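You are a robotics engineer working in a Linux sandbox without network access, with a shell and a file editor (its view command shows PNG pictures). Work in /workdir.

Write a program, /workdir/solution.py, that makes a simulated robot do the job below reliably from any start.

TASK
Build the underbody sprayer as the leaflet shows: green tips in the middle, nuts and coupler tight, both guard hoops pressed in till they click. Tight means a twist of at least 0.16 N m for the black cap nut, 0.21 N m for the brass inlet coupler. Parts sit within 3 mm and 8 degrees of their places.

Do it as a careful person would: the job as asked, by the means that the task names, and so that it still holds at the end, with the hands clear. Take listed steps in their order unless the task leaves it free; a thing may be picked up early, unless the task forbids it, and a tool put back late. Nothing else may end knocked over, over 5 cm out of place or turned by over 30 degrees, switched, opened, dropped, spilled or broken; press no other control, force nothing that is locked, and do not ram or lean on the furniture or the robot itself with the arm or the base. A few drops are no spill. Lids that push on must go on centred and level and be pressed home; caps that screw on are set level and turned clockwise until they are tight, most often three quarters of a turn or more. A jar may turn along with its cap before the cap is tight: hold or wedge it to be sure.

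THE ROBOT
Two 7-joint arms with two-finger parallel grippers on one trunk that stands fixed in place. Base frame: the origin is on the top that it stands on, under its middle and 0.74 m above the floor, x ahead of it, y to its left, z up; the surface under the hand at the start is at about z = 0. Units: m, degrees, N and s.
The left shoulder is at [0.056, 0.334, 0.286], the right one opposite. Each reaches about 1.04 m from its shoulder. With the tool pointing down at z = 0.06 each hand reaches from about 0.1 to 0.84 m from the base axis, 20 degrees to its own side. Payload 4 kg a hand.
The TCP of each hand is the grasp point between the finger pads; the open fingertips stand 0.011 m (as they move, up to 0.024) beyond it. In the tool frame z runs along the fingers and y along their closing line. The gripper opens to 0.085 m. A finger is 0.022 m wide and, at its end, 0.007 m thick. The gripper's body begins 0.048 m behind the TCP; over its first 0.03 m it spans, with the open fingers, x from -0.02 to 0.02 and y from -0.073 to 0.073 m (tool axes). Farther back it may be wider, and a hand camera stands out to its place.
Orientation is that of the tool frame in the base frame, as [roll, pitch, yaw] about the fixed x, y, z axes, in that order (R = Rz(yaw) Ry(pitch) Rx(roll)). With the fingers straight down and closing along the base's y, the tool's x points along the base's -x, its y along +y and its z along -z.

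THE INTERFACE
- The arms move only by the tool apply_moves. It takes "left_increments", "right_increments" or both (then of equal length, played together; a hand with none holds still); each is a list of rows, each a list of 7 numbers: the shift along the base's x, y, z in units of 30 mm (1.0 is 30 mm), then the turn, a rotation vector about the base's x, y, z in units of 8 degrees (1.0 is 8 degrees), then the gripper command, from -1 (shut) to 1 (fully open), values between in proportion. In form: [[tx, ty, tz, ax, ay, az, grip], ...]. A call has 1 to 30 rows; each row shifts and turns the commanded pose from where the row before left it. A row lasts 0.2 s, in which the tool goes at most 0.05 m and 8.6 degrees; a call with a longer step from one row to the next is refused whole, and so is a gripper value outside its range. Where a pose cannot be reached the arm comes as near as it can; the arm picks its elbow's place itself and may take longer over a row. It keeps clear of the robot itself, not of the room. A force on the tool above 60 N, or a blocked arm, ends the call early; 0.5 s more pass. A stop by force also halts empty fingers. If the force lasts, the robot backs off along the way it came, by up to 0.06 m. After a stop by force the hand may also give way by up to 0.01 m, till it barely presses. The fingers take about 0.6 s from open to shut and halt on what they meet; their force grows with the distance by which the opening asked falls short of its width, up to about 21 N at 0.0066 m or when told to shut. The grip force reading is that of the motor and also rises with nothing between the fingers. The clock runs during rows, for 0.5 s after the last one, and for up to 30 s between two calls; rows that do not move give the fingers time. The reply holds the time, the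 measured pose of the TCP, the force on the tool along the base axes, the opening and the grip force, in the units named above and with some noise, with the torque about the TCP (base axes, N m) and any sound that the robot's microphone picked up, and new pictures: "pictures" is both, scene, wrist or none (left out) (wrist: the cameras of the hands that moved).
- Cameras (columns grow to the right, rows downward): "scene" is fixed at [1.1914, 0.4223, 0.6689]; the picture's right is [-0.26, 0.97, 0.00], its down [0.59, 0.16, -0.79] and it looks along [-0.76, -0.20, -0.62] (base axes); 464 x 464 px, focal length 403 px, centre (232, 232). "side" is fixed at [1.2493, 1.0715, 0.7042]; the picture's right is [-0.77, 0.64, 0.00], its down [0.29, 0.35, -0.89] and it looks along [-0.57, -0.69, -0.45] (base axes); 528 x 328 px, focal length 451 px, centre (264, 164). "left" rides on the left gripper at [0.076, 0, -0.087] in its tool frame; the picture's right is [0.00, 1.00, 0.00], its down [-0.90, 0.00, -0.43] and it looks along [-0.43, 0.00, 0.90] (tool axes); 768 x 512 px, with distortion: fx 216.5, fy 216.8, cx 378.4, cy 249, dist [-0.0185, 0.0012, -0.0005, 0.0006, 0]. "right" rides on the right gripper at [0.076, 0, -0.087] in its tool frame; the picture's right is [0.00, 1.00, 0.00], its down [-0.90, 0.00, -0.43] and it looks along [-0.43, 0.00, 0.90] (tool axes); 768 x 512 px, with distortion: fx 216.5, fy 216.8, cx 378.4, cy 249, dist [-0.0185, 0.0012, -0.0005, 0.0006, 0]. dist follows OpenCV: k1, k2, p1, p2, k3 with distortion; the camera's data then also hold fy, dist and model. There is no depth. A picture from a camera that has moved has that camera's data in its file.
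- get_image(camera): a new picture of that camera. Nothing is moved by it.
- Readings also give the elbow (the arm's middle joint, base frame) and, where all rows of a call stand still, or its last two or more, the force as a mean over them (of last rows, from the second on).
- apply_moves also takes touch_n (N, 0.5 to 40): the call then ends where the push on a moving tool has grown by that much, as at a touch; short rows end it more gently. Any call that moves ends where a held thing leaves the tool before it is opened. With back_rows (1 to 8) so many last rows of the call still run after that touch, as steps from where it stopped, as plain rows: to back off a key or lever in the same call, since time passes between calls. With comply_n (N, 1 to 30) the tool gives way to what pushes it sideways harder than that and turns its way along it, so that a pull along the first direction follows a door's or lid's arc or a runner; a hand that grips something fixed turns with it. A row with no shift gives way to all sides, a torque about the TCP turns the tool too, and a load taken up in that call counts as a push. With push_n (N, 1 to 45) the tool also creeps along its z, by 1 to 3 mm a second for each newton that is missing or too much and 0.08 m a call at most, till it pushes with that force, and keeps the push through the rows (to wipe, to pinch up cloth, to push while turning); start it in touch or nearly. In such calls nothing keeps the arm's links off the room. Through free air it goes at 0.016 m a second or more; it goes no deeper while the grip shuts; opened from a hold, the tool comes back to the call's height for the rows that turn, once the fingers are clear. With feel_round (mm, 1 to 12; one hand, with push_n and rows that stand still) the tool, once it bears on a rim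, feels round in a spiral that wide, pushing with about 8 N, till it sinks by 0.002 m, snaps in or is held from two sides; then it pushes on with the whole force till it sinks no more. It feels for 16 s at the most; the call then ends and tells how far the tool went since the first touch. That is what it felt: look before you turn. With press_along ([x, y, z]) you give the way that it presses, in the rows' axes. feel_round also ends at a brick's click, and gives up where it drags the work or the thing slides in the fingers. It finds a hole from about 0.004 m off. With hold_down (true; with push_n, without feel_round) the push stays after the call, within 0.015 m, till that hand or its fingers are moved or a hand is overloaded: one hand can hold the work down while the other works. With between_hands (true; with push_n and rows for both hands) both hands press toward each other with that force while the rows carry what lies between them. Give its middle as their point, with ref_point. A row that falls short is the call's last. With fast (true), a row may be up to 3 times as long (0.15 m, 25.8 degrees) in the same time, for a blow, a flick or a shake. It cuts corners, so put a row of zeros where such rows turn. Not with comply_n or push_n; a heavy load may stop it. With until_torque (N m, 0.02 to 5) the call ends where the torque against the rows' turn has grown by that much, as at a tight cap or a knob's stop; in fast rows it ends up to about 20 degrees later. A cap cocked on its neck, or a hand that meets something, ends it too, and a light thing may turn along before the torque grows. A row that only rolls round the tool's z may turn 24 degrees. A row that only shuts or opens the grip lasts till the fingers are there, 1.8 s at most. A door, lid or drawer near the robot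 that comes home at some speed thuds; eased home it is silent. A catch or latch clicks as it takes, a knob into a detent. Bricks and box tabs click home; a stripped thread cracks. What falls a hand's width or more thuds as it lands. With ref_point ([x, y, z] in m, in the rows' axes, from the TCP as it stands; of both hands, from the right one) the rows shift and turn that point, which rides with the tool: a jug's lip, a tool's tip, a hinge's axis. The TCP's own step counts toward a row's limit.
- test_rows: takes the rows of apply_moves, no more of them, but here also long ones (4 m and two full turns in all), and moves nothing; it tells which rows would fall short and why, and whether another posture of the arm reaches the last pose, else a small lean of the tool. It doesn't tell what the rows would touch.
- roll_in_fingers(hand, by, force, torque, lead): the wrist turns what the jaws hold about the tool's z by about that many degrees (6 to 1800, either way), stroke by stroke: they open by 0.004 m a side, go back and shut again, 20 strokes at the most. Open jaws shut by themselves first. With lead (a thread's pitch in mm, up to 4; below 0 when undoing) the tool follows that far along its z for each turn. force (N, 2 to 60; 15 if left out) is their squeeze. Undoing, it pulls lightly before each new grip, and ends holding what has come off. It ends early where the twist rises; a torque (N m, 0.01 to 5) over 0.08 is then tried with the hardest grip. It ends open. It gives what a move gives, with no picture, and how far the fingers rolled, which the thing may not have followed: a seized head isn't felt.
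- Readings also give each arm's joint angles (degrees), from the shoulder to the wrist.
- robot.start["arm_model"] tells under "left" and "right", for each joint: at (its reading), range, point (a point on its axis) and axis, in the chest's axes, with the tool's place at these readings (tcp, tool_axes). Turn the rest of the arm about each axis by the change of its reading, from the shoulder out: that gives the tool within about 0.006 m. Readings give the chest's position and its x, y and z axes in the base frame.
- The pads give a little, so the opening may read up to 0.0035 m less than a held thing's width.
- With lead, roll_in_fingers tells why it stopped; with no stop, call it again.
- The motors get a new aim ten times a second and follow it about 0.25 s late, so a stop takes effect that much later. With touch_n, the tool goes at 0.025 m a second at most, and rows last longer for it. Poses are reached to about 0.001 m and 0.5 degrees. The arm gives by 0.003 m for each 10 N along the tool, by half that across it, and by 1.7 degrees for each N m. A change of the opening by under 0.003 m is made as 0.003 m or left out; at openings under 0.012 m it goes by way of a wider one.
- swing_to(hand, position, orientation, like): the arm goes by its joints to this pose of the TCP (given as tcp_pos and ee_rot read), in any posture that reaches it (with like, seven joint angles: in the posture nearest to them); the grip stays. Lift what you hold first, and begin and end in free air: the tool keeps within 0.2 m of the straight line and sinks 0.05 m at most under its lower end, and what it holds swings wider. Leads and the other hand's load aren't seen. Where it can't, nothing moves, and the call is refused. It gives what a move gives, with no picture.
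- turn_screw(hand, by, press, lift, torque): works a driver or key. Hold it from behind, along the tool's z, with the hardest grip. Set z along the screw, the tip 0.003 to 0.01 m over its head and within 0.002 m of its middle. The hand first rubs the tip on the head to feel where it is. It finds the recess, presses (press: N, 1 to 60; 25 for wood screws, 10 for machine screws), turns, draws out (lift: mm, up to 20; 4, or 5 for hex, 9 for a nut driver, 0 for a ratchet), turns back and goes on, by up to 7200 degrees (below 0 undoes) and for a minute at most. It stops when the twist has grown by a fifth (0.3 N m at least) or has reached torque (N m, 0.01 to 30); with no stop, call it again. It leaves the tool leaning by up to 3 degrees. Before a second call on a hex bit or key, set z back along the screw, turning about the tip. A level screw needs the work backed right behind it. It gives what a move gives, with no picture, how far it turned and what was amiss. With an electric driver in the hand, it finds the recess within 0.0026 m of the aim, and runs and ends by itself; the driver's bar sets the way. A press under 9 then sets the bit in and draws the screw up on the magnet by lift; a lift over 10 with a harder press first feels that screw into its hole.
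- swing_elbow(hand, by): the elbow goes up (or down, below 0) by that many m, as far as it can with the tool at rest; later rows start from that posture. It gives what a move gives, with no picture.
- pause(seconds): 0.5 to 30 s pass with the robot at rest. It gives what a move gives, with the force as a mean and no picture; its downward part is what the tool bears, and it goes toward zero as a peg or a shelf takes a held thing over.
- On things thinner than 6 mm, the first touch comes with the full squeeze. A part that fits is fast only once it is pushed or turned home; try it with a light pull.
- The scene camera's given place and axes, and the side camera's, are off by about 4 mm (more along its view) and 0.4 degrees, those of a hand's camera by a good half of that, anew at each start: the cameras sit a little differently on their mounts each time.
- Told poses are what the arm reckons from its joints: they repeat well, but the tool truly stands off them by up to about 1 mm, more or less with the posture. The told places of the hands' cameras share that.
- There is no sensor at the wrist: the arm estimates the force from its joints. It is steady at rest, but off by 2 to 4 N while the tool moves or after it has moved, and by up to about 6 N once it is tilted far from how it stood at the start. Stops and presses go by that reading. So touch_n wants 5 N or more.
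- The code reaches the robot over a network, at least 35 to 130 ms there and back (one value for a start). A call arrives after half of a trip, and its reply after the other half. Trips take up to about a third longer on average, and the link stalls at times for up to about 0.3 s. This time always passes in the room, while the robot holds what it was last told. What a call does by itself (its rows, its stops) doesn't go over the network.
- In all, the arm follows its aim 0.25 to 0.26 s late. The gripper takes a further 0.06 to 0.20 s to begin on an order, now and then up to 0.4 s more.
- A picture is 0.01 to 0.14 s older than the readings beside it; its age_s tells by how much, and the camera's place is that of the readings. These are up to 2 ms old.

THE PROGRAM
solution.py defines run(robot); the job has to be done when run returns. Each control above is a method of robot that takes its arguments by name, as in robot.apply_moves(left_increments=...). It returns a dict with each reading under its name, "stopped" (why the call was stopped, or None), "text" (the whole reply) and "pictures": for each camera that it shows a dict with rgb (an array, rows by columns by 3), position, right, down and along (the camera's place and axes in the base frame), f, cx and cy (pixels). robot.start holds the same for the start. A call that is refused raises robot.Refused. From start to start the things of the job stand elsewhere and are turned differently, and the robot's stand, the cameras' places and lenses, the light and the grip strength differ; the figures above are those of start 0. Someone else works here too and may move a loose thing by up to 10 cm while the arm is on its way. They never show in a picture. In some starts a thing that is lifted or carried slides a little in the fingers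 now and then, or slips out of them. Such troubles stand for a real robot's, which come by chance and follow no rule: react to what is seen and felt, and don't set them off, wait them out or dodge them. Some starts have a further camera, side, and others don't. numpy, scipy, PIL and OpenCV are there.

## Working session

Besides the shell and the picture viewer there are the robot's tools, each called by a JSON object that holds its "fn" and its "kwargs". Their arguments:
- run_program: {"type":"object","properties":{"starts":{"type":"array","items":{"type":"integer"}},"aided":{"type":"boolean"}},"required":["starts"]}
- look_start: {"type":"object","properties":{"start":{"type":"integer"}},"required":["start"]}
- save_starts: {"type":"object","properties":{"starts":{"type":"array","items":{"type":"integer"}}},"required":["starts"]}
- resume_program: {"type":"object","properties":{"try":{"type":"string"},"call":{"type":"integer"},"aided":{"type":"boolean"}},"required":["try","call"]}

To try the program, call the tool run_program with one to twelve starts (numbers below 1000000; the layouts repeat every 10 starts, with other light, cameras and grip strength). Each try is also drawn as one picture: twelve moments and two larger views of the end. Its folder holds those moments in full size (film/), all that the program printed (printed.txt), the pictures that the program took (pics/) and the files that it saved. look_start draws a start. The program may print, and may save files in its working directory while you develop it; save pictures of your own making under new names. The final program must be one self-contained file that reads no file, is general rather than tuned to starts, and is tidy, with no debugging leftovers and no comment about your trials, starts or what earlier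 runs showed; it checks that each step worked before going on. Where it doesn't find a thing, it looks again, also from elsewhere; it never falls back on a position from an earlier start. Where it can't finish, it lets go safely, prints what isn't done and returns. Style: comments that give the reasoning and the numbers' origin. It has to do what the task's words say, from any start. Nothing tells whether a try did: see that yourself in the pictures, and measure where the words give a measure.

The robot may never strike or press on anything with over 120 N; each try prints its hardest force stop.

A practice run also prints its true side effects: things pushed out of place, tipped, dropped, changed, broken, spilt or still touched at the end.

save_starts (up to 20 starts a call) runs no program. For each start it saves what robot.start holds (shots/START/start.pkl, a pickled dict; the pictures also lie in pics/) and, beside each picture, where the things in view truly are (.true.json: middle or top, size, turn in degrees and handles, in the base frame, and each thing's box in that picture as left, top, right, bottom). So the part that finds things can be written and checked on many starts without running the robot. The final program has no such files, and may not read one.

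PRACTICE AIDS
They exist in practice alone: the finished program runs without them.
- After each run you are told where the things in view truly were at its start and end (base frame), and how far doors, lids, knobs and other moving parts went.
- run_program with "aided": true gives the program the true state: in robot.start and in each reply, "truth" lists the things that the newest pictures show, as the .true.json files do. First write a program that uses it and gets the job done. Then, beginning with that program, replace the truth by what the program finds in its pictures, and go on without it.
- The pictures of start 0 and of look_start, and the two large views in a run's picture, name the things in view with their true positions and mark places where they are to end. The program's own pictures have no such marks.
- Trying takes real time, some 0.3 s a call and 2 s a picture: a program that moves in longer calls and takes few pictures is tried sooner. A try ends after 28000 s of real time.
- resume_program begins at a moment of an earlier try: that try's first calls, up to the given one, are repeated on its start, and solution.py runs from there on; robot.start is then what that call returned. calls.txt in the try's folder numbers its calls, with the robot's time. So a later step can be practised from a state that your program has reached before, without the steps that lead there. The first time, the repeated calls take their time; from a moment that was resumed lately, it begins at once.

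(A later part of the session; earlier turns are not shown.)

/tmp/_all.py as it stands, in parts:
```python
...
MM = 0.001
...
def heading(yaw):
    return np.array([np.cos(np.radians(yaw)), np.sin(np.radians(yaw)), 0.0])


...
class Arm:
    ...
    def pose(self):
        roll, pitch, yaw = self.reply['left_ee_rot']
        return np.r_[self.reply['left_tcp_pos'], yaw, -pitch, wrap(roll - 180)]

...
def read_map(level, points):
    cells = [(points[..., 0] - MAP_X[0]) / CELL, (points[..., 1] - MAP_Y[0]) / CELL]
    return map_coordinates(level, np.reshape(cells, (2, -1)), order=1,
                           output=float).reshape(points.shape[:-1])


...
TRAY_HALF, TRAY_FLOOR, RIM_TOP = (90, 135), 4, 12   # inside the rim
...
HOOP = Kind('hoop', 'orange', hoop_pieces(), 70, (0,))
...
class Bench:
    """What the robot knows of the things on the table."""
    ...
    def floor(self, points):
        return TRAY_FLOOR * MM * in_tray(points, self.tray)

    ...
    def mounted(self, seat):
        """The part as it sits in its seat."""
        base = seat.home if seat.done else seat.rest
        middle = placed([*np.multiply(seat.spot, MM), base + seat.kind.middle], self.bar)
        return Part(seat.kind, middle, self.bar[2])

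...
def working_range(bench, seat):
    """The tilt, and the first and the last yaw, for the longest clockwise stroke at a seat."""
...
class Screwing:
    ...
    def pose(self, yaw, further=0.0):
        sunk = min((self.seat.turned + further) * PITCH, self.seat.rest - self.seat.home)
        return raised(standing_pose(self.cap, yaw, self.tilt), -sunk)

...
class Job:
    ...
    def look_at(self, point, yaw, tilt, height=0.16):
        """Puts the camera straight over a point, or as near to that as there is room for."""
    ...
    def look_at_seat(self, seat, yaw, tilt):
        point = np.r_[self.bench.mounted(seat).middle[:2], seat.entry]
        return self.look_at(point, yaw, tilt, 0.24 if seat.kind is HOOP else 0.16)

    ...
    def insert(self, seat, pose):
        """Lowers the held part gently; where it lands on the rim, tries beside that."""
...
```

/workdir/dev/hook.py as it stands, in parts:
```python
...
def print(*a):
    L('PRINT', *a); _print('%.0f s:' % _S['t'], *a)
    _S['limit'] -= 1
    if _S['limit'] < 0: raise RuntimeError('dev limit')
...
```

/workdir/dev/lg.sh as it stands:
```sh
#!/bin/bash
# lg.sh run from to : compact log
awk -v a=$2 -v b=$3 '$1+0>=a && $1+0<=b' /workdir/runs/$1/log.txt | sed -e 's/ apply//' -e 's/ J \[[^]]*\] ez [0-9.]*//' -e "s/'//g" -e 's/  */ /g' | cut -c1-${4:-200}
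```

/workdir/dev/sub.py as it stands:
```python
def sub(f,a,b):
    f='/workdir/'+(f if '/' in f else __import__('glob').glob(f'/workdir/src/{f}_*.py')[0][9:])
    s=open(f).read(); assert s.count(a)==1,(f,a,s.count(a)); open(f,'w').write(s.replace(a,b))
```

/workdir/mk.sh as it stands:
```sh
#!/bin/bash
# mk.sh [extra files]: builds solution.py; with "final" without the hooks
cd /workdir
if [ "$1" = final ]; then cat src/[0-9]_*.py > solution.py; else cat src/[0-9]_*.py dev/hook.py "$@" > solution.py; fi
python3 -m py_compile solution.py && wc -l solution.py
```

View /workdir/v/a.png

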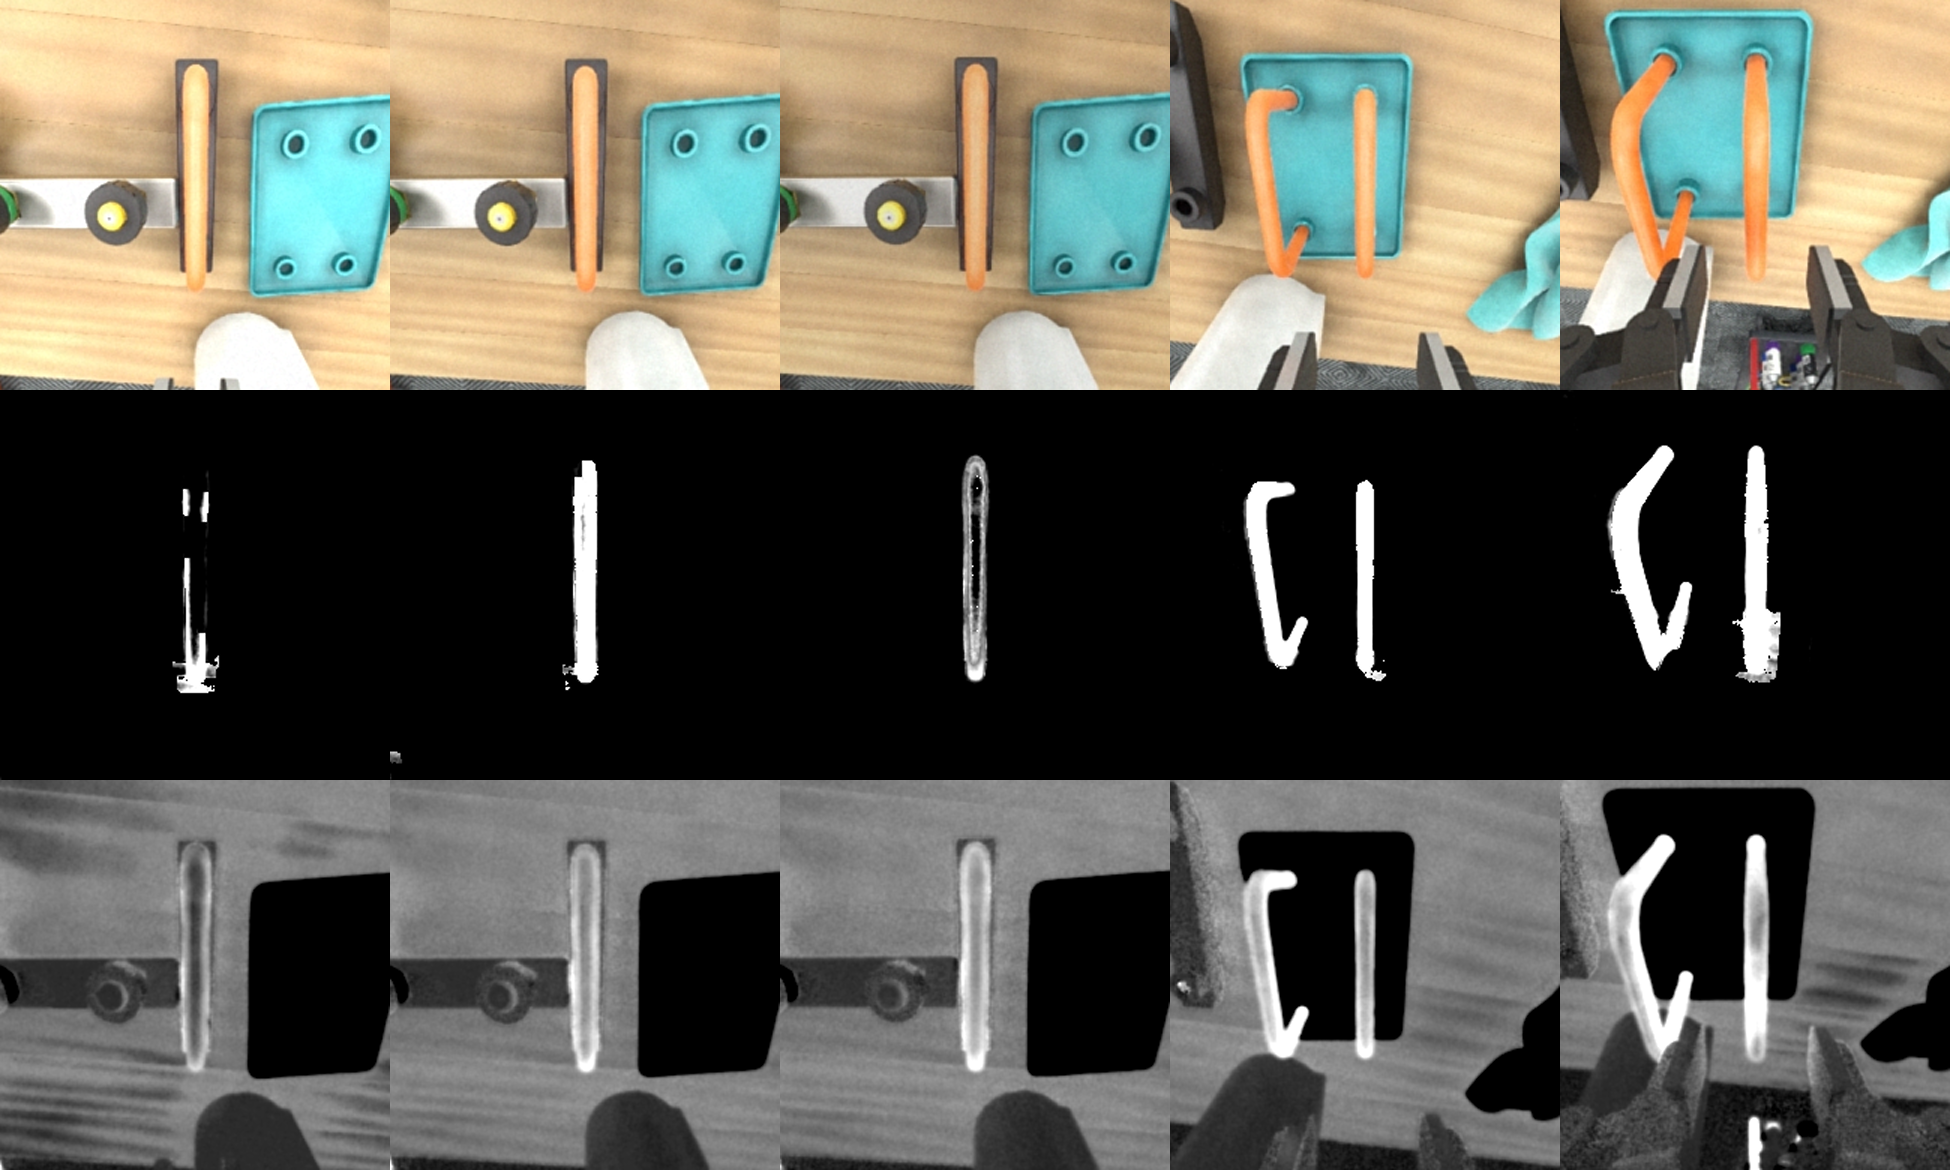

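```bash
cd /workdir && F='s/stopped in row/row/; s/the force on the tool changed by as much as was asked.*/touch/'; dev/lg.sh 018_start55 850 886 150 | grep -v " #\|edges\|best"; echo; dev/lg.sh 018_start56 1000 1175 210 | grep -v "edges\|best\|VIEW" | sed "$F" | cut -c1-165| head -75
```

```text
 850.1 DONE black nut (-132, -12) turned 1230
 852.9 VIEW 69
 857.7 VIEW 70
 860.5 VIEW 71
 860.5 SURVEY bar [0.4065 0.2873 8.1121] tray [ 0.7182 0.1695 -0.2213] leaflet [ 0.292 0.014 172. ] mount [-1.412 1.4544 -0.9396 3.4472 1.2471 -0.725 
 860.5 brass coupler [691.7 -55.3 15.9] yaw -95 tilt 90 score 0.91
 860.5 TAKE brass coupler [691.7 -55.3 15.9] yaw -95 tilt 90 score 0.91 pose [692.0 -52.0 31.5 -95.0 12.0 -0.0] open 42.0 cost 8.9 -> brass coupler [4
 865.2 VIEW 72
 865.2 PRINT Trying again: the brass coupler is not where it was.
 877.1 VIEW 73
 881.9 VIEW 74
 884.6 VIEW 75

1000.9 #601 1 p [519.2 224.1 32.9 -10.0 0.1 -0.1] F [0.7, -1.8, 1.2] Mz 0.01 w 31.5 
1003.2 #602 8 p [519.2 224.8 77.8 -10.0 0.1 -0.1] F [0.9, -0.5, -0.6] Mz -0.25 w 31.5 
1003.2 PUT brass coupler (0, 46)
1006.4 #603 11 p [347.7 -22.6 159.3 39.8 0.1 -0.1] F [0.9, -0.3, -0.5] Mz -0.1 w 31.5 
1006.4 INHAND brass coupler shift -1.8 -0.2 -0.0 score 0.84 TRUE off -0.6 -0.2 -0.6 tilt 0
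1006.4 SEEN red strainer [406.6 27.6 83.0] yaw 167 tilt 0 score 0.80
1006.4 LOCATE brass coupler [406.6 27.6 83.5] yaw 167 tilt 0 score 0.00 off bar model 0.3 0.9 0.0
1007.7 #605 2 p [407.6 27.6 139.7 39.8 -0.0 -0.2] F [1.0, -0.1, -0.2] Mz 0.18 w 31.5 
1009.3 #606 5 {touch_n: 8} p [406.3 27.8 123.1 40.3 0.1 0.0] F [0.1, -0.5, 0.6] Mz 0.25 w 31.5 
1013.5 #607 18 {touch_n: 6} p [406.2 26.9 107.7 40.3 -0.0 -0.1] F [0.8, 0.2, 1.0] Mz 0.11 w 31.5 STOP row 18 (left hand): touch
1016.1 #608 10 {push_n: 7} p [406.2 26.9 107.7 40.4 -0.0 -0.1] F [-0.6, -0.7, 4.7] Mz 0.17 w 31.5 
1032.9 #609 10 {push_n: 7, feel_round: 4} p [406.9 29.5 106.4 40.2 -0.0 0.0] F [1.1, -1.0, 4.9] Mz 0.02 w 31.5 the left tool went since the first touch: [0.0008, 0.0
1034.4 #610 4 p [405.9 30.1 120.7 39.8 0.4 -0.2] F [0.7, -0.2, -0.5] Mz 0.0 w 31.5 
1035.2 #611 1 {touch_n: 8} p [407.0 28.2 121.3 39.8 0.4 -0.1] F [1.6, -1.0, -0.1] Mz -0.07 w 31.5 
1037.7 #612 18 {touch_n: 6} p [406.5 28.0 113.8 39.8 0.4 -0.1] F [1.3, 0.0, 1.5] Mz 0.1 w 31.5 STOP row 9 (left hand): touch
1040.3 #613 10 {push_n: 7} p [406.6 28.0 113.8 39.8 0.4 0.0] F [0.3, 0.7, 5.5] Mz 0.09 w 31.5 
1045.0 #614 10 {push_n: 7, feel_round: 4} p [406.3 31.4 106.7 39.9 -0.5 -0.3] F [-0.7, -0.6, 1.7] Mz 0.06 w 31.5 STOP row 10 (left hand): it sank and bears again, or
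1046.5 #615 4 p [406.1 31.0 123.4 39.9 -0.1 -0.2] F [1.0, -0.1, -2.5] Mz -0.24 w 31.5 
1047.5 #616 2 {touch_n: 8} p [406.3 27.1 123.8 39.8 -0.1 -0.2] F [0.1, -0.1, 0.0] Mz -0.07 w 31.5 
1049.1 #617 18 {touch_n: 6} p [406.5 26.8 121.6 39.9 -0.1 -0.1] F [0.1, -0.2, 1.8] Mz -0.01 w 31.5 STOP row 5 (left hand): touch
1051.8 #618 10 {push_n: 7} p [406.6 26.7 121.5 39.9 -0.1 -0.1] F [-0.7, 0.2, 5.9] Mz 0.0 w 31.5 
1059.7 #619 10 {push_n: 7, feel_round: 4} p [405.4 32.2 106.8 39.9 -0.2 -0.5] F [0.7, -0.4, 0.3] Mz -0.03 w 31.5 STOP row 10 (left hand): it sank and bears again, or
1061.1 #620 4 p [405.3 32.2 123.7 40.0 -0.0 -0.1] F [1.7, -0.9, 0.3] Mz -0.33 w 31.5 
1062.7 #621 5 p [405.2 32.5 168.5 39.9 -0.0 -0.1] F [1.5, -0.1, -1.0] Mz -0.18 w 31.5 
1062.7 INSERTED False above rest 64.6 nudge -1.5 4.8
1062.7 PRINT Trying again: the brass coupler would not go in.
1064.8 #622 7 p [405.2 32.6 238.3 39.9 -0.0 -0.1] F [1.5, 0.6, -0.9] Mz -0.04 w 31.5 
1068.8 #623 17 p [439.1 59.5 203.0 -74.8 0.2 -0.1] F [-0.5, 0.8, 0.0] Mz -0.04 w 31.5 
1068.8 INHAND brass coupler shift -0.1 0.2 0.0 score 0.83 TRUE off -0.3 -0.1 3.1 tilt 0
1073.7 #625 20 p [439.0 47.5 202.8 64.9 0.1 0.1] F [2.0, -0.8, -0.9] Mz 0.11 w 31.5 
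1073.7 INHAND brass coupler shift -0.4 -0.1 -0.0 score 0.81 TRUE off -0.3 0.2 2.9 tilt 1
1076.5 #627 10 p [443.1 54.8 196.7 -0.2 5.0 -0.1] F [0.3, -0.1, -0.7] Mz 0.17 w 31.5 
1076.5 INHAND brass coupler shift -1.1 -0.4 -0.0 score 0.81 TRUE off -0.5 -0.2 2.8 tilt 5
1076.5 SURVEY bar [ 0.4164 0.0772 166.5166] tray [0.7199 0.1713 0.3251] leaflet [ 0.316 -0.034 -178. ] mount [-0.69 -0.1073 -6.2919 -4.7365 0.5826 0.1302]
1076.5 SETDOWN brass coupler [520.0 224.0 12.5] yaw 166 tilt 0 score 0.00
1079.6 #629 5 p [520.6 223.7 78.0 -13.3 0.1 0.0] F [0.3, -0.4, 0.1] Mz -0.09 w 31.5 
1081.9 #630 8 {touch_n: 8} p [521.3 223.5 41.1 -13.3 0.1 -0.1] F [1.2, 0.1, -0.1] Mz 0.21 w 31.5 
1084.6 #631 11 {touch_n: 5} p [521.3 223.8 35.9 -13.3 0.1 -0.1] F [0.4, -0.9, 0.2] Mz 0.28 w 31.5 STOP row 10 (left hand): touch
1086.9 #632 1 p [521.3 223.5 34.7 -13.8 0.1 -0.1] F [1.1, -0.2, 1.9] Mz 0.31 w 39.5 
1088.5 #633 5 p [520.7 224.0 80.4 -13.8 0.2 0.0] F [2.2, 0.0, 0.0] Mz -0.22 w 39.5 
1091.1 #634 10 p [408.0 112.5 202.6 -75.4 0.1 0.4] F [1.5, -1.5, -0.3] Mz -0.18 w 84.7 
1096.0 #636 20 p [408.2 100.6 203.1 65.1 -0.0 -0.1] F [1.4, -0.1, -0.4] Mz 0.01 w 84.7 
1098.8 #638 10 p [413.0 105.8 196.1 -0.3 5.3 0.0] F [0.2, -1.3, 1.0] Mz -0.12 w 84.7 
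1101.6 #640 7 p [633.1 54.1 142.5 -12.6 7.7 0.1] F [0.8, -0.5, 1.0] Mz -0.03 w 84.7 
1103.4 #642 5 p [631.1 207.4 143.6 -6.1 8.2 -0.2] F [-1.4, -1.4, 0.6] Mz -0.05 w 84.7 
1105.3 #644 5 p [629.9 349.8 143.4 0.6 7.9 0.1] F [2.5, -0.9, 1.4] Mz 0.04 w 84.7 
1105.3 SURVEY bar [ 0.4158 0.0774 166.5213] tray [0.7201 0.1717 0.25 ] leaflet [ 0.316 -0.034 -178. ] mount [-0.69 -0.1073 -6.2919 -4.7365 0.5826 0.1302]
1105.3 brass coupler [520.7 224.5 12.5] yaw 0 tilt 0 score 0.76
1105.3 TAKE brass coupler [520.7 224.5 12.5] yaw 0 tilt 0 score 0.76 pose [520.7 224.5 31.9 -10.0 0.0 0.0] open 42.0 cost 0.0 for (0, 46)
1110.3 #646 6 p [446.0 238.0 85.7 -9.9 0.1 -0.1] F [0.3, -1.5, 1.3] Mz -0.02 w 42.4 
1110.3 REPLAN brass coupler [521.4 224.5 12.5] yaw 0 tilt 0 score 0.76 pose [521.4 224.5 31.9 -10.0 0.0 0.0] open 42.0 cost 0.0
1111.9 #648 3 p [521.9 224.8 76.8 -9.9 -0.1 -0.1] F [-0.3, 0.4, 0.6] Mz 0.08 w 42.4 
1111.9 identify brass coupler [520.9 224.2 12.5] yaw 0 tilt 0 score 0.79
1113.4 #650 1 p [521.7 224.8 76.8 -9.9 -0.0 -0.1] F [-0.4, 0.2, 0.7] Mz 0.08 w 42.4 
1116.3 #651 11 {touch_n: 8} p [521.6 224.2 30.9 -9.9 -0.0 -0.1] F [-1.2, 0.1, 1.0] Mz 0.28 w 42.4 
1117.8 #652 1 p [521.7 224.3 31.0 -9.9 -0.0 -0.1] F [-0.5, 0.8, 0.4] Mz 0.23 w 31.5 
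1120.4 #653 8 p [521.7 223.7 76.0 -9.9 -0.0 -0.1] F [-0.1, -0.6, 0.0] Mz -0.02 w 0.0 STOP row 8 (left hand): the held thing left the tool; the commanded pose is now 
1120.4 PRINT Trying again: a move ended early (row 8 (left hand): the held thing left the tool; the commanded pose is now the measured one).
1121.5 #654 1 p [521.9 223.6 76.3 -9.9 -0.0 -0.1] F [1.0, 0.0, 1.2] Mz -0.03 w 8.0 
1123.5 #655 7 p [521.3 223.6 146.7 -9.9 0.1 -0.1] F [1.3, 0.5, -0.2] Mz -0.21 w 8.0 
1126.1 #656 10 p [398.2 57.3 202.9 -75.2 -0.1 0.3] F [0.3, 0.9, 1.7] Mz -0.08 w 85.1 
1130.9 #658 20 p [398.2 45.5 203.1 65.0 -0.0 0.0] F [0.9, 0.0, -0.8] Mz 0.04 w 85.1 
1133.7 #660 10 p [403.0 51.6 196.7 0.1 5.1 -0.1] F [0.3, -0.4, 1.9] Mz -0.12 w 85.1 
1136.5 #662 7 p [623.7 1.2 142.6 -14.3 8.1 -0.3] F [0.7, -0.9, 0.7] Mz 0.13 w 85.1 
1139.0 #664 5 p [622.0 155.2 142.8 -8.3 8.1 -0.1] F [-0.7, -0.8, -0.1] Mz 0.0 w 85.1 
1141.6 #666 5 p [621.9 297.3 143.2 -1.8 8.0 0.1] F [1.4, 0.6, 0.8] Mz -0.11 w 85.1 
1141.6 identify brass coupler [516.1 211.6 12.5] yaw 0 tilt 0 score 0.77
1141.6 SURVEY bar [ 0.4159 0.0775 166.5001] tray [0.72 0.1716 0.2967] leaflet [ 0.316 -0.034 -178. ] mount [-0.69 -0.1073 -6.2919 -4.7365 0.5826 0.1302]
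1141.6 brass coupler [516.1 211.6 12.5] yaw 0 tilt 0 score 0.77
1141.6 TAKE brass coupler [516.1 211.6 12.5] yaw 0 tilt 0 score 0.77 pose [516.1 211.6 31.9 -20.0 0.0 0.0] open 42.0 cost 0.0 for (0, 46)
1145.9 #668 6 p [444.6 237.2 86.0 -20.1 -0.2 0.1] F [2.2, -1.7, 0.3] Mz -0.03 w 41.6 
1145.9 REPLAN brass coupler [517.7 211.2 12.5] yaw 0 tilt 0 score 0.77 pose [517.7 211.2 31.9 -20.0 0.0 0.0] open 42.0 cost 0.0
1148.3 #670 3 p [516.9 212.1 77.0 -20.0 0.1 0.1] F [1.7, -0.4, 0.7] Mz -0.11 w 41.6 
1148.3 identify brass coupler [517.2 211.2 12.5] yaw 0 tilt 0 score 0.80
1149.8 #672 1 p [516.9 212.1 77.0 -20.0 0.1 0.1] F [1.6, -0.4, 0.7] Mz -0.11 w 41.6 
```

```bash
cd /workdir && dev/lg.sh 018_start57 400 432 130 | grep -v " #\|best" | head -24; echo; dev/lg.sh 018_start58 100 128 130 | grep -v " #\|best" | grep "strainer\|VIEW\|SURVEY" | head -20;  dev/lg.sh 018_start58 178 205 130 | grep -v " #\|best" | grep -v "nut\|tip" | head -16
```

```text
 402.7 VIEW 49
 405.4 VIEW 50
 405.4 SURVEY bar [ 0.2949 0.1879 -174.0515] tray [0.6197 0.1697 0.1053] leaflet [ 0.265 -0.061 -176. ] mount [-0.1352 2.1066 1.04
 405.4 black nut [576.0 282.6 16.5] yaw 0 tilt 0 score 0.89
 405.4 black nut [565.3 118.5 16.5] yaw 0 tilt 0 score 0.93
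 405.4 black nut [565.5 170.1 16.5] yaw 0 tilt 0 score 0.91
 405.4 brass coupler [466.4 67.0 15.9] yaw -19 tilt 90 score 0.86
 405.4 TAKE black nut [565.3 118.5 16.5] yaw 0 tilt 0 score 0.93 pose [565.3 118.5 35.9 -30.0 0.0 0.0] open 42.0 cost 0.0 for (-46
 409.6 VIEW 51
 409.6 edges 270 [0.6195 0.1702 0.065 ] share 0.79
 409.6 PRINT Trying again: the black nut is not where it was.
 413.9 VIEW 52
 418.6 VIEW 53
 421.2 VIEW 54
 424.2 VIEW 55
 425.9 VIEW 56
 427.5 VIEW 57
 427.5 SURVEY bar [ 0.2951 0.188 -174.0695] tray [0.6195 0.1702 0.0596] leaflet [ 0.265 -0.061 -176. ] mount [-0.1352 2.1066 1.049
 427.5 black nut [579.2 73.2 16.5] yaw 0 tilt 0 score 0.90
 427.5 black nut [575.1 282.8 16.5] yaw 0 tilt 0 score 0.90
 427.5 black nut [565.3 170.4 16.5] yaw 0 tilt 0 score 0.95
 427.5 brass coupler [466.4 67.2 15.9] yaw -19 tilt 90 score 0.84
 427.5 TAKE black nut [565.3 170.4 16.5] yaw 0 tilt 0 score 0.95 pose [565.3 170.4 35.9 -20.0 0.0 0.0] open 42.0 cost 0.0 for (-46

 102.0 VIEW 15
 102.0 SEEN blue strainer [528.0 209.7 83.0] yaw -17 tilt 0 score 0.82
 102.0 DONE blue strainer (132, -12) turned 0
 102.0 TAKE blue strainer [761.4 298.3 31.5] yaw 0 tilt 0 score 0.84 pose [761.4 298.3 50.8 0.0 0.0 0.0] open 28.6 cost 0.0 for (4
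 104.8 VIEW 16
 104.8 REPLAN blue strainer [761.6 298.6 31.5] yaw 0 tilt 0 score 0.84 pose [761.6 298.6 50.8 0.0 0.0 0.0] open 28.6 cost 0.0
 106.6 VIEW 17
 106.6 identify blue strainer [761.6 298.6 31.5] yaw 0 tilt 0 score 0.36
 106.6 PRINT Trying again: the blue strainer is not where it was.
 112.7 VIEW 18
 117.5 VIEW 19
 120.4 VIEW 20
 123.8 VIEW 21
 125.7 VIEW 22
 127.5 VIEW 23
 127.5 SURVEY bar [ 0.4056 0.259 -17.0025] tray [0.7208 0.1716 0.1754] leaflet [ 0.286 -0.028 -168. ] mount [ 1.6602 1.8328 1.2265
 127.5 blue strainer [787.8 1.6 27.5] yaw 0 tilt 0 score 0.79
 127.5 blue strainer [778.7 119.9 31.5] yaw 0 tilt 0 score 0.89
 127.5 blue strainer [745.3 264.4 31.5] yaw 0 tilt 0 score 0.87
 127.5 TAKE blue strainer [745.3 264.4 31.5] yaw 0 tilt 0 score 0.87 pose [745.3 264.4 50.8 -10.0 0.0 0.0] open 28.6 cost 0.0 for 
 182.2 VIEW 30
 182.2 INHAND blue strainer shift 0.3 0.0 0.0 score 0.93 TRUE off -0.2 1.4 0.3 tilt 3
 182.2 edges 20 [ 0.358 0.2605 -15.8458] share 0.30
 182.2 PRINT Trying again: the seat for the blue strainer is not clearly seen.
 187.2 VIEW 31
 187.2 INHAND blue strainer shift -0.5 -1.1 -0.0 score 0.92 TRUE off -0.4 1.3 0.1 tilt 8
 192.1 VIEW 32
 192.1 INHAND blue strainer shift 0.6 0.2 0.0 score 0.93 TRUE off -0.4 0.2 0.5 tilt 8
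 194.9 VIEW 33
 194.9 INHAND blue strainer shift 0.6 -0.5 -0.0 score 0.92 TRUE off -0.9 1.2 -0.3 tilt 4
 194.9 SURVEY bar [ 0.406 0.2591 -17.0456] tray [0.7205 0.1717 0.1339] leaflet [ 0.286 -0.028 -168. ] mount [ 1.6602 1.8328 1.2265
 194.9 brass coupler [641.1 0.6 15.9] yaw 3 tilt 90 score 0.89
 194.9 blue strainer [787.8 1.6 27.5] yaw 0 tilt 0 score 0.79
 194.9 PUT blue strainer (-46, -12)
 197.2 VIEW 34
 197.2 INHAND blue strainer shift 0.3 -0.2 -0.0 score 0.93 TRUE off -0.1 0.9 0.8 tilt 3
```

```bash
cd /workdir && dev/lg.sh 018_start55 884 895 100 | grep "brass" | head -2; cat > /tmp/e6.py <<'E'
import sys; sys.path.insert(0,'dev')
from sub import sub
sub('8','''    def look_at_seat(self, seat, yaw, tilt):
        point = np.r_[self.bench.mounted(seat).middle[:2], seat.entry]
        return self.look_at(point, yaw, tilt, 0.24 if seat.kind is HOOP else 0.16)
''','''    def look_at_seat(self, seat, yaw, tilt):
        point = np.r_[self.bench.mounted(seat).middle[:2], seat.entry]
        return self.look_at(point, yaw, tilt, 0.24 if seat.kind is HOOP else 0.16)

    def look_at_part(self, part, yaw, tilt):
        if part.kind is not HOOP:
            return self.look_at(part.middle, yaw, tilt)
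        # From straight above, a hoop's top mirrors the lamps and looks as pale as the wood.
        across = heading(part.yaw) * np.sign(heading(part.yaw)[0])
        return self.look_at(part.middle + 0.05 * across, yaw, tilt, 0.19)

    def see_mounted(self, seat):
        tilt, yaw, _ = working_range(self.bench, seat)
        return self.bench.see_mounted(seat, self.look_at_part(self.bench.mounted(seat), yaw, tilt))
''')
sub('8',"        above = self.look_at(part.middle, *grasp.pose[3:5], 0.19 if part.kind is HOOP else 0.16)\n","        above = self.look_at_part(part, *grasp.pose[3:5])\n")
sub('8',"        part = self.bench.see_mounted(seat, self.look_at_seat(seat, yaw, tilt))\n        if not part:","        part = self.see_mounted(seat)\n        if not part:")
sub('8','''            tilt, yaw, _ = working_range(bench, seat)
            seat.filled = bool(bench.see_mounted(seat, self.look_at_seat(seat, yaw, tilt)))
''','''            seat.filled = bool(self.see_mounted(seat))
''')
sub('5','''        """What a part rests on; the floor of the hoops' holder is as thick as the tray's."""
        return TRAY_FLOOR * MM if part.kind is HOOP else self.floor(part.middle)
''','''        """What a part rests on; the floor of the hoops' holder is as thick as the tray's."""
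        if part.kind is HOOP:
            return TRAY_FLOOR * MM * (read_map(self.room, part.middle) < 0.006)
        return self.floor(part.middle)
''')
E
python3 /tmp/e6.py && ./mk.sh; cat > dev/t_fuzz.py <<'E'
exec(open('dev/lib.py').read())
for flip in 0,180:
  for turn in -20,0,20:
    print('yaw',flip+turn)
    for x in .28,.31,.35,.39,.43:
        row=[]
        for y in .02,.07,.13,.19,.25,.30:
            b=Bench(); b.bar=np.array([x,y,flip+turn]); b.tray=np.array([x+.32,.17,0]); b.leaflet=np.array([x-.06,min(y-.2,0),180+turn/2]); bad=''
            for seat in b.seats:
                try:
                    t,a,l=working_range(b,seat)
                except Trouble: bad+=seat.kind.family[0]
                seat.filled=seat.done=True
            row.append('%-6s'%(bad or '.'))
        print('   x',x,' '.join(row),flush=True)
E
timeout 560 python3 dev/t_fuzz.py
```

```text
 891.8 identify brass coupler [677.8 -138.2 15.9] yaw -100 tilt 90 score 0.89
 891.8 brass coupler [677.8 -138.2 15.9] yaw -100 tilt 90 score 0.89
1734 solution.py
yaw -20
   x 0.28 .      .      .      h      stnh   stnh  
   x 0.31 .      .      .      h      h      nh    
   x 0.35 .      .      .      h      h      h     
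   x 0.39 .      .      .      .      h      .     
   x 0.43 .      .      .      .      .      .     
yaw 0
   x 0.28 .      .      .      .      h      stnh  
   x 0.31 .      .      .      .      h      nh    
   x 0.35 .      .      .      .      .      h     
   x 0.39 .      .      .      .      .      h     
   x 0.43 .      .      .      .      .      .     
yaw 20
   x 0.28 .      .      .      .      .      h     
   x 0.31 .      .      .      .      .      .     
   x 0.35 .      .      .      .      .      .     
   x 0.39 .      .      .      .      .      .     
   x 0.43 .      .      .      .      .      .     
yaw 160
   x 0.28 .      .      .      h      stnh   stnh  
   x 0.31 .      .      .      h      h      nh    
   x 0.35 .      .      .      h      h      h     
   x 0.39 .      .      .      .      h      .     
   x 0.43 .      .      .      .      .      .     
yaw 180
   x 0.28 .      .      .      .      snh    stnh  
   x 0.31 .      .      .      .      h      snh   
   x 0.35 .      .      .      .      .      h     
   x 0.39 .      .      .      .      .      h     
   x 0.43 .      .      .      .      .      .     
yaw 200
   x 0.28 .      .      .      .      .      snh   
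   x 0.31 .      .      .      .      .      .     
   x 0.35 .      .      .      .      .      .     
   x 0.39 .      .      .      .      .      .     
   x 0.43 .      .      .      .      .      .     
```

```bash
cd /workdir; ls; wc -l src/*; cat src/0_head* src/1_arm*
```

```text
__pycache__
dev
mk.sh
pics
runs
shots
solution.py
src
start0
truth_list.py
v
   66 src/0_head.py
  161 src/1_arm.py
  127 src/2_view.py
  158 src/3_fixtures.py
  242 src/4_parts.py
  220 src/5_bench.py
  210 src/6_plan.py
   66 src/7_caps.py
  404 src/8_job.py
 1654 total
"""Builds the underbody sprayer: strainers, tips, nuts and coupler, guard hoops.

The left arm does all of it and sees through its hand camera. Every part is looked at from
straight above just before it is taken, every seat just before and after it is filled.
Lengths are in metres and angles in degrees; tables of sizes are in millimetres.
"""
from dataclasses import dataclass, replace
from functools import lru_cache
from itertools import product

import cv2
import numpy as np
from scipy.ndimage import center_of_mass, map_coordinates
from scipy.optimize import least_squares
from scipy.spatial.transform import Rotation

MM = 0.001
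UP = np.array([0.0, 0.0, 1.0])


class Trouble(Exception):
    """A step did not work; the message says how."""


def wrap(angle):
    return (angle + 180) % 360 - 180


def heading(yaw):
    return np.array([np.cos(np.radians(yaw)), np.sin(np.radians(yaw)), 0.0])


def azimuth(vector):
    return np.degrees(np.arctan2(vector[1], vector[0]))


def unit(vector):
    return vector / np.linalg.norm(vector)


def apart(a, b):
    """Distance as seen from above."""
    return np.hypot(a[0] - b[0], a[1] - b[1])


def ramp(value, zero, one):
    return np.clip((value - zero) / (one - zero), 0, 1)


def placed(points, place):
    """Points of a thing that stands on the table at place = (x, y, yaw)."""
    ahead, left = heading(place[2]), heading(place[2] + 90)
    return np.asarray(points, float) @ np.array([ahead, left, UP]) + [place[0], place[1], 0]


def circle(axis=UP, count=24):
    """Unit vectors all round an axis."""
    a = unit(np.cross(axis, [0.6, 0.8, 0] if abs(axis[2]) > 0.7 else UP))
    turn = np.linspace(0, 2 * np.pi, count, endpoint=False)[:, None]
    return np.cos(turn) * a + np.sin(turn) * np.cross(axis, a)


def rot(yaw, tilt=0.0, roll=0.0):
    """Tool axes. Yaw points to the camera's side; with tilt > 0 the fingers lean that way."""
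    return Rotation.from_euler('xyz', [180 + roll, -tilt, yaw], degrees=True).as_matrix()



# ---------------------------------------------------------------- the arm
# A pose is (x, y, z, yaw, tilt, roll) of the TCP; see rot().

SHOULDER = np.array([0.062, 0.335, 0.286])     # this and the links' lengths: from the arm's model
UPPER_ARM, FOREARM, HAND = 0.421, 0.314, 0.3095
NEAREST, FARTHEST = 0.26, 0.715                # shoulder to wrist, short of the elbow's stops
CAMERA = np.array([0.076, 0.0, -0.087])
OPEN = 0.085


def make_pose(position, axes):
    roll, pitch, yaw = Rotation.from_matrix(axes).as_euler('xyz', degrees=True)
    return np.r_[position, yaw, -pitch, wrap(roll - 180)]


def raised(pose, by):
    return pose + np.r_[by * UP, 0, 0, 0]


def bearing(point):
    return azimuth(point[:3] - SHOULDER)


def wrist_and_elbow(pose):
    """The two joints' places, with the elbow as high as it goes."""
    wrist = pose[:3] - HAND * rot(*pose[3:])[:, 2]
    span, way = np.linalg.norm(wrist - SHOULDER), unit(wrist - SHOULDER)
    along = (UPPER_ARM ** 2 - FOREARM ** 2 + span ** 2) / (2 * span)
    out = np.sqrt(max(UPPER_ARM ** 2 - along ** 2, 0))
    return wrist, SHOULDER + along * way + out * unit(UP - way * way[2])


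def reachable(pose):
    """Keeps some 10 degrees from the stops of the wrist's bend, and 50 from those of its roll."""
    wrist, elbow = wrist_and_elbow(pose)
    bend = np.degrees(np.arccos(np.clip(unit(wrist - elbow) @ rot(*pose[3:])[:, 2], -1, 1)))
    return (NEAREST <= np.linalg.norm(wrist - SHOULDER) <= FARTHEST and 12 < bend < 108
            and apart(wrist, SHOULDER) > 0.11
            and abs(pose[3] - bearing(wrist)) <= 122 and abs(pose[3]) < 172)


def within_reach(pose):
    """The pose, drawn in if it is too far and raised if it is too near the shoulder."""
    pose = pose.copy()
    span = wrist_and_elbow(pose)[0] - SHOULDER
    level = np.hypot(span[0], span[1])
    if np.linalg.norm(span) > FARTHEST + 0.01:
        pose[:2] -= span[:2] * (1 - np.sqrt((FARTHEST + 0.01) ** 2 - span[2] ** 2) / level)
    elif np.linalg.norm(span) < NEAREST:
        pose[2] += np.sqrt(NEAREST ** 2 - level ** 2) - span[2]
    return pose


def finger_reach(opening):
    """How far the fingertips stand beyond the TCP; they swing on links of 57 mm."""
    return 0.024 - 0.057 * (1 - np.sqrt(1 - ((opening / 2 - 0.005) / 0.057) ** 2))


@lru_cache
def hand_balls(opening, width):
    """The hand as balls (x, y, z, radius) in the tool's frame, while it shuts down to `width`."""
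    half, tip = opening / 2 / MM, finger_reach(width) / MM
    balls = [(x, side * y, tip - back, 0) for side in (-1, 1) for back in (0, 6, 14, 24)
             for y in np.linspace(width / 2 / MM, half + 7 + back / 6, 4)
             for x in (-11, -5.5, 0, 5.5, 11)]
    balls += [(0, side * (half + y), z, radius) for side in (-1, 1)
              for y, z, radius in ((6, -10, 12), (12, -26, 15), (14, -44, 17), (10, -66, 22))]
    balls += [(0, y, -72, 26) for y in (-20, 0, 20)]
    balls += [(0, 0, z, 46) for z in range(-110, -320, -40)]
    balls += [(76, y, -97, 27) for y in (-8, 8)] + [(62, y, -165, 30) for y in (-25, 25)]
    return np.array(balls) * MM


class Arm:
    """The left arm."""

    def __init__(self, robot):
        self.robot, self.reply, self.opening = robot, robot.start, OPEN
        self.aim = self.pose   # rows add to the commanded pose, so that is kept track of
        self.clicked = False

    @property
    def pose(self):
        roll, pitch, yaw = self.reply['left_ee_rot']
        return np.r_[self.reply['left_tcp_pos'], yaw, -pitch, wrap(roll - 180)]

    @property
    def width(self):
        return self.reply['left_grip_width']

    @property
    def twist(self):
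        return self.reply['left_moment'][2]

    @property
    def wound_up(self):
        """Turns of the hand creep into shoulder and forearm, until one of them meets its stop."""
        joints = np.abs(self.reply['left_joint angles'])
        return joints[0] > 110 or joints[2] > 40 or joints[4] > 60

    def get_ready(self):
        """Lifts both hands over the leaflet, parks the right one and takes a roomy posture."""
        rows = {f'{hand}_increments': [[0, 0, (0.4 - self.reply[f'{hand}_tcp_pos'][2]) / 0.18,
                                        0, 0, 0, 1]] * 6 for hand in ('left', 'right')}
        self.robot.apply_moves(**rows)
        self.robot.swing_to(hand='right', position=[0.32, -0.234, 0.396],
                            orientation=[180, 0, 155], like=[20, -5, 0, 95, 0, 90, 135])
        self.unwind()

    def unwind(self):
        """Elbow up, camera outward, and every joint far from its stops."""
        self.reply = self.robot.swing_to(hand='left', position=[0.35, 0.22, 0.33],
                                         orientation=[180, 0, 0], like=[20, 2, 0, 102, 0, 76, -20])
        self.aim = self.pose

    def follow(self, poses, **options):
        """Goes through the poses, one to a row; returns why that was stopped, or None."""
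        rows = []
        for a, b in zip([self.aim, *poses], poses):
            turn = Rotation.from_matrix(rot(*b[3:]) @ rot(*a[3:]).T).as_rotvec(degrees=True)
            rows.append(np.r_[(b - a)[:3] / 0.03, turn / 8, 2 * self.opening / OPEN - 1].tolist())
        for first in range(0, len(rows), 30):
            self.reply = self.robot.apply_moves(left_increments=rows[first:first + 30], **options)
            self.clicked |= any(line.startswith('heard') and ('snap' in line or 'click' in line)
                                for line in self.reply['text'].splitlines())
            if self.reply['stopped']:
                break
        self.aim = self.pose if self.reply['stopped'] or 'push_n' in options else poses[-1]
        return self.reply['stopped']

    def move(self, *goals, step=0.045, rest=0, **options):
        """Goes straight from pose to pose, with a still row at each corner."""
        poses = []
        for start, goal in zip((self.aim, *goals), goals):
            count = max(np.linalg.norm((goal - start)[:3]) / step,
                        np.linalg.norm((goal - start)[3:]) / 7.5)
            poses += [*np.linspace(start, goal, int(count) + 2)[1:], goal]
        return self.follow(poses[:-1] + [goals[-1]] * rest, **options)

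    def go(self, *goals, **options):
        """A move through free air, which has to arrive."""
        stopped = self.move(*goals, **options)
        error = self.pose - goals[-1]
        if stopped or np.linalg.norm(error[:3]) > 0.008 or np.linalg.norm(error[3:]) > 4:
            self.aim = self.pose
            raise Trouble(f'a move ended early ({stopped or "out of reach"})')
        self.aim = self.aim + error / 3   # evens out what a stop left unknown, but not the scatter

    def grip(self, opening):
        self.opening = opening
        return self.follow([self.aim])

    def take_hold(self, kind, width):
        self.grip(0)
        if not -0.0035 < self.width - width < 0.003:   # the pads give a little
            raise Trouble(f'the fingers missed the {kind.name}')

    def picture(self):
        return self.robot.get_image(camera='left')['pictures']['left']
```

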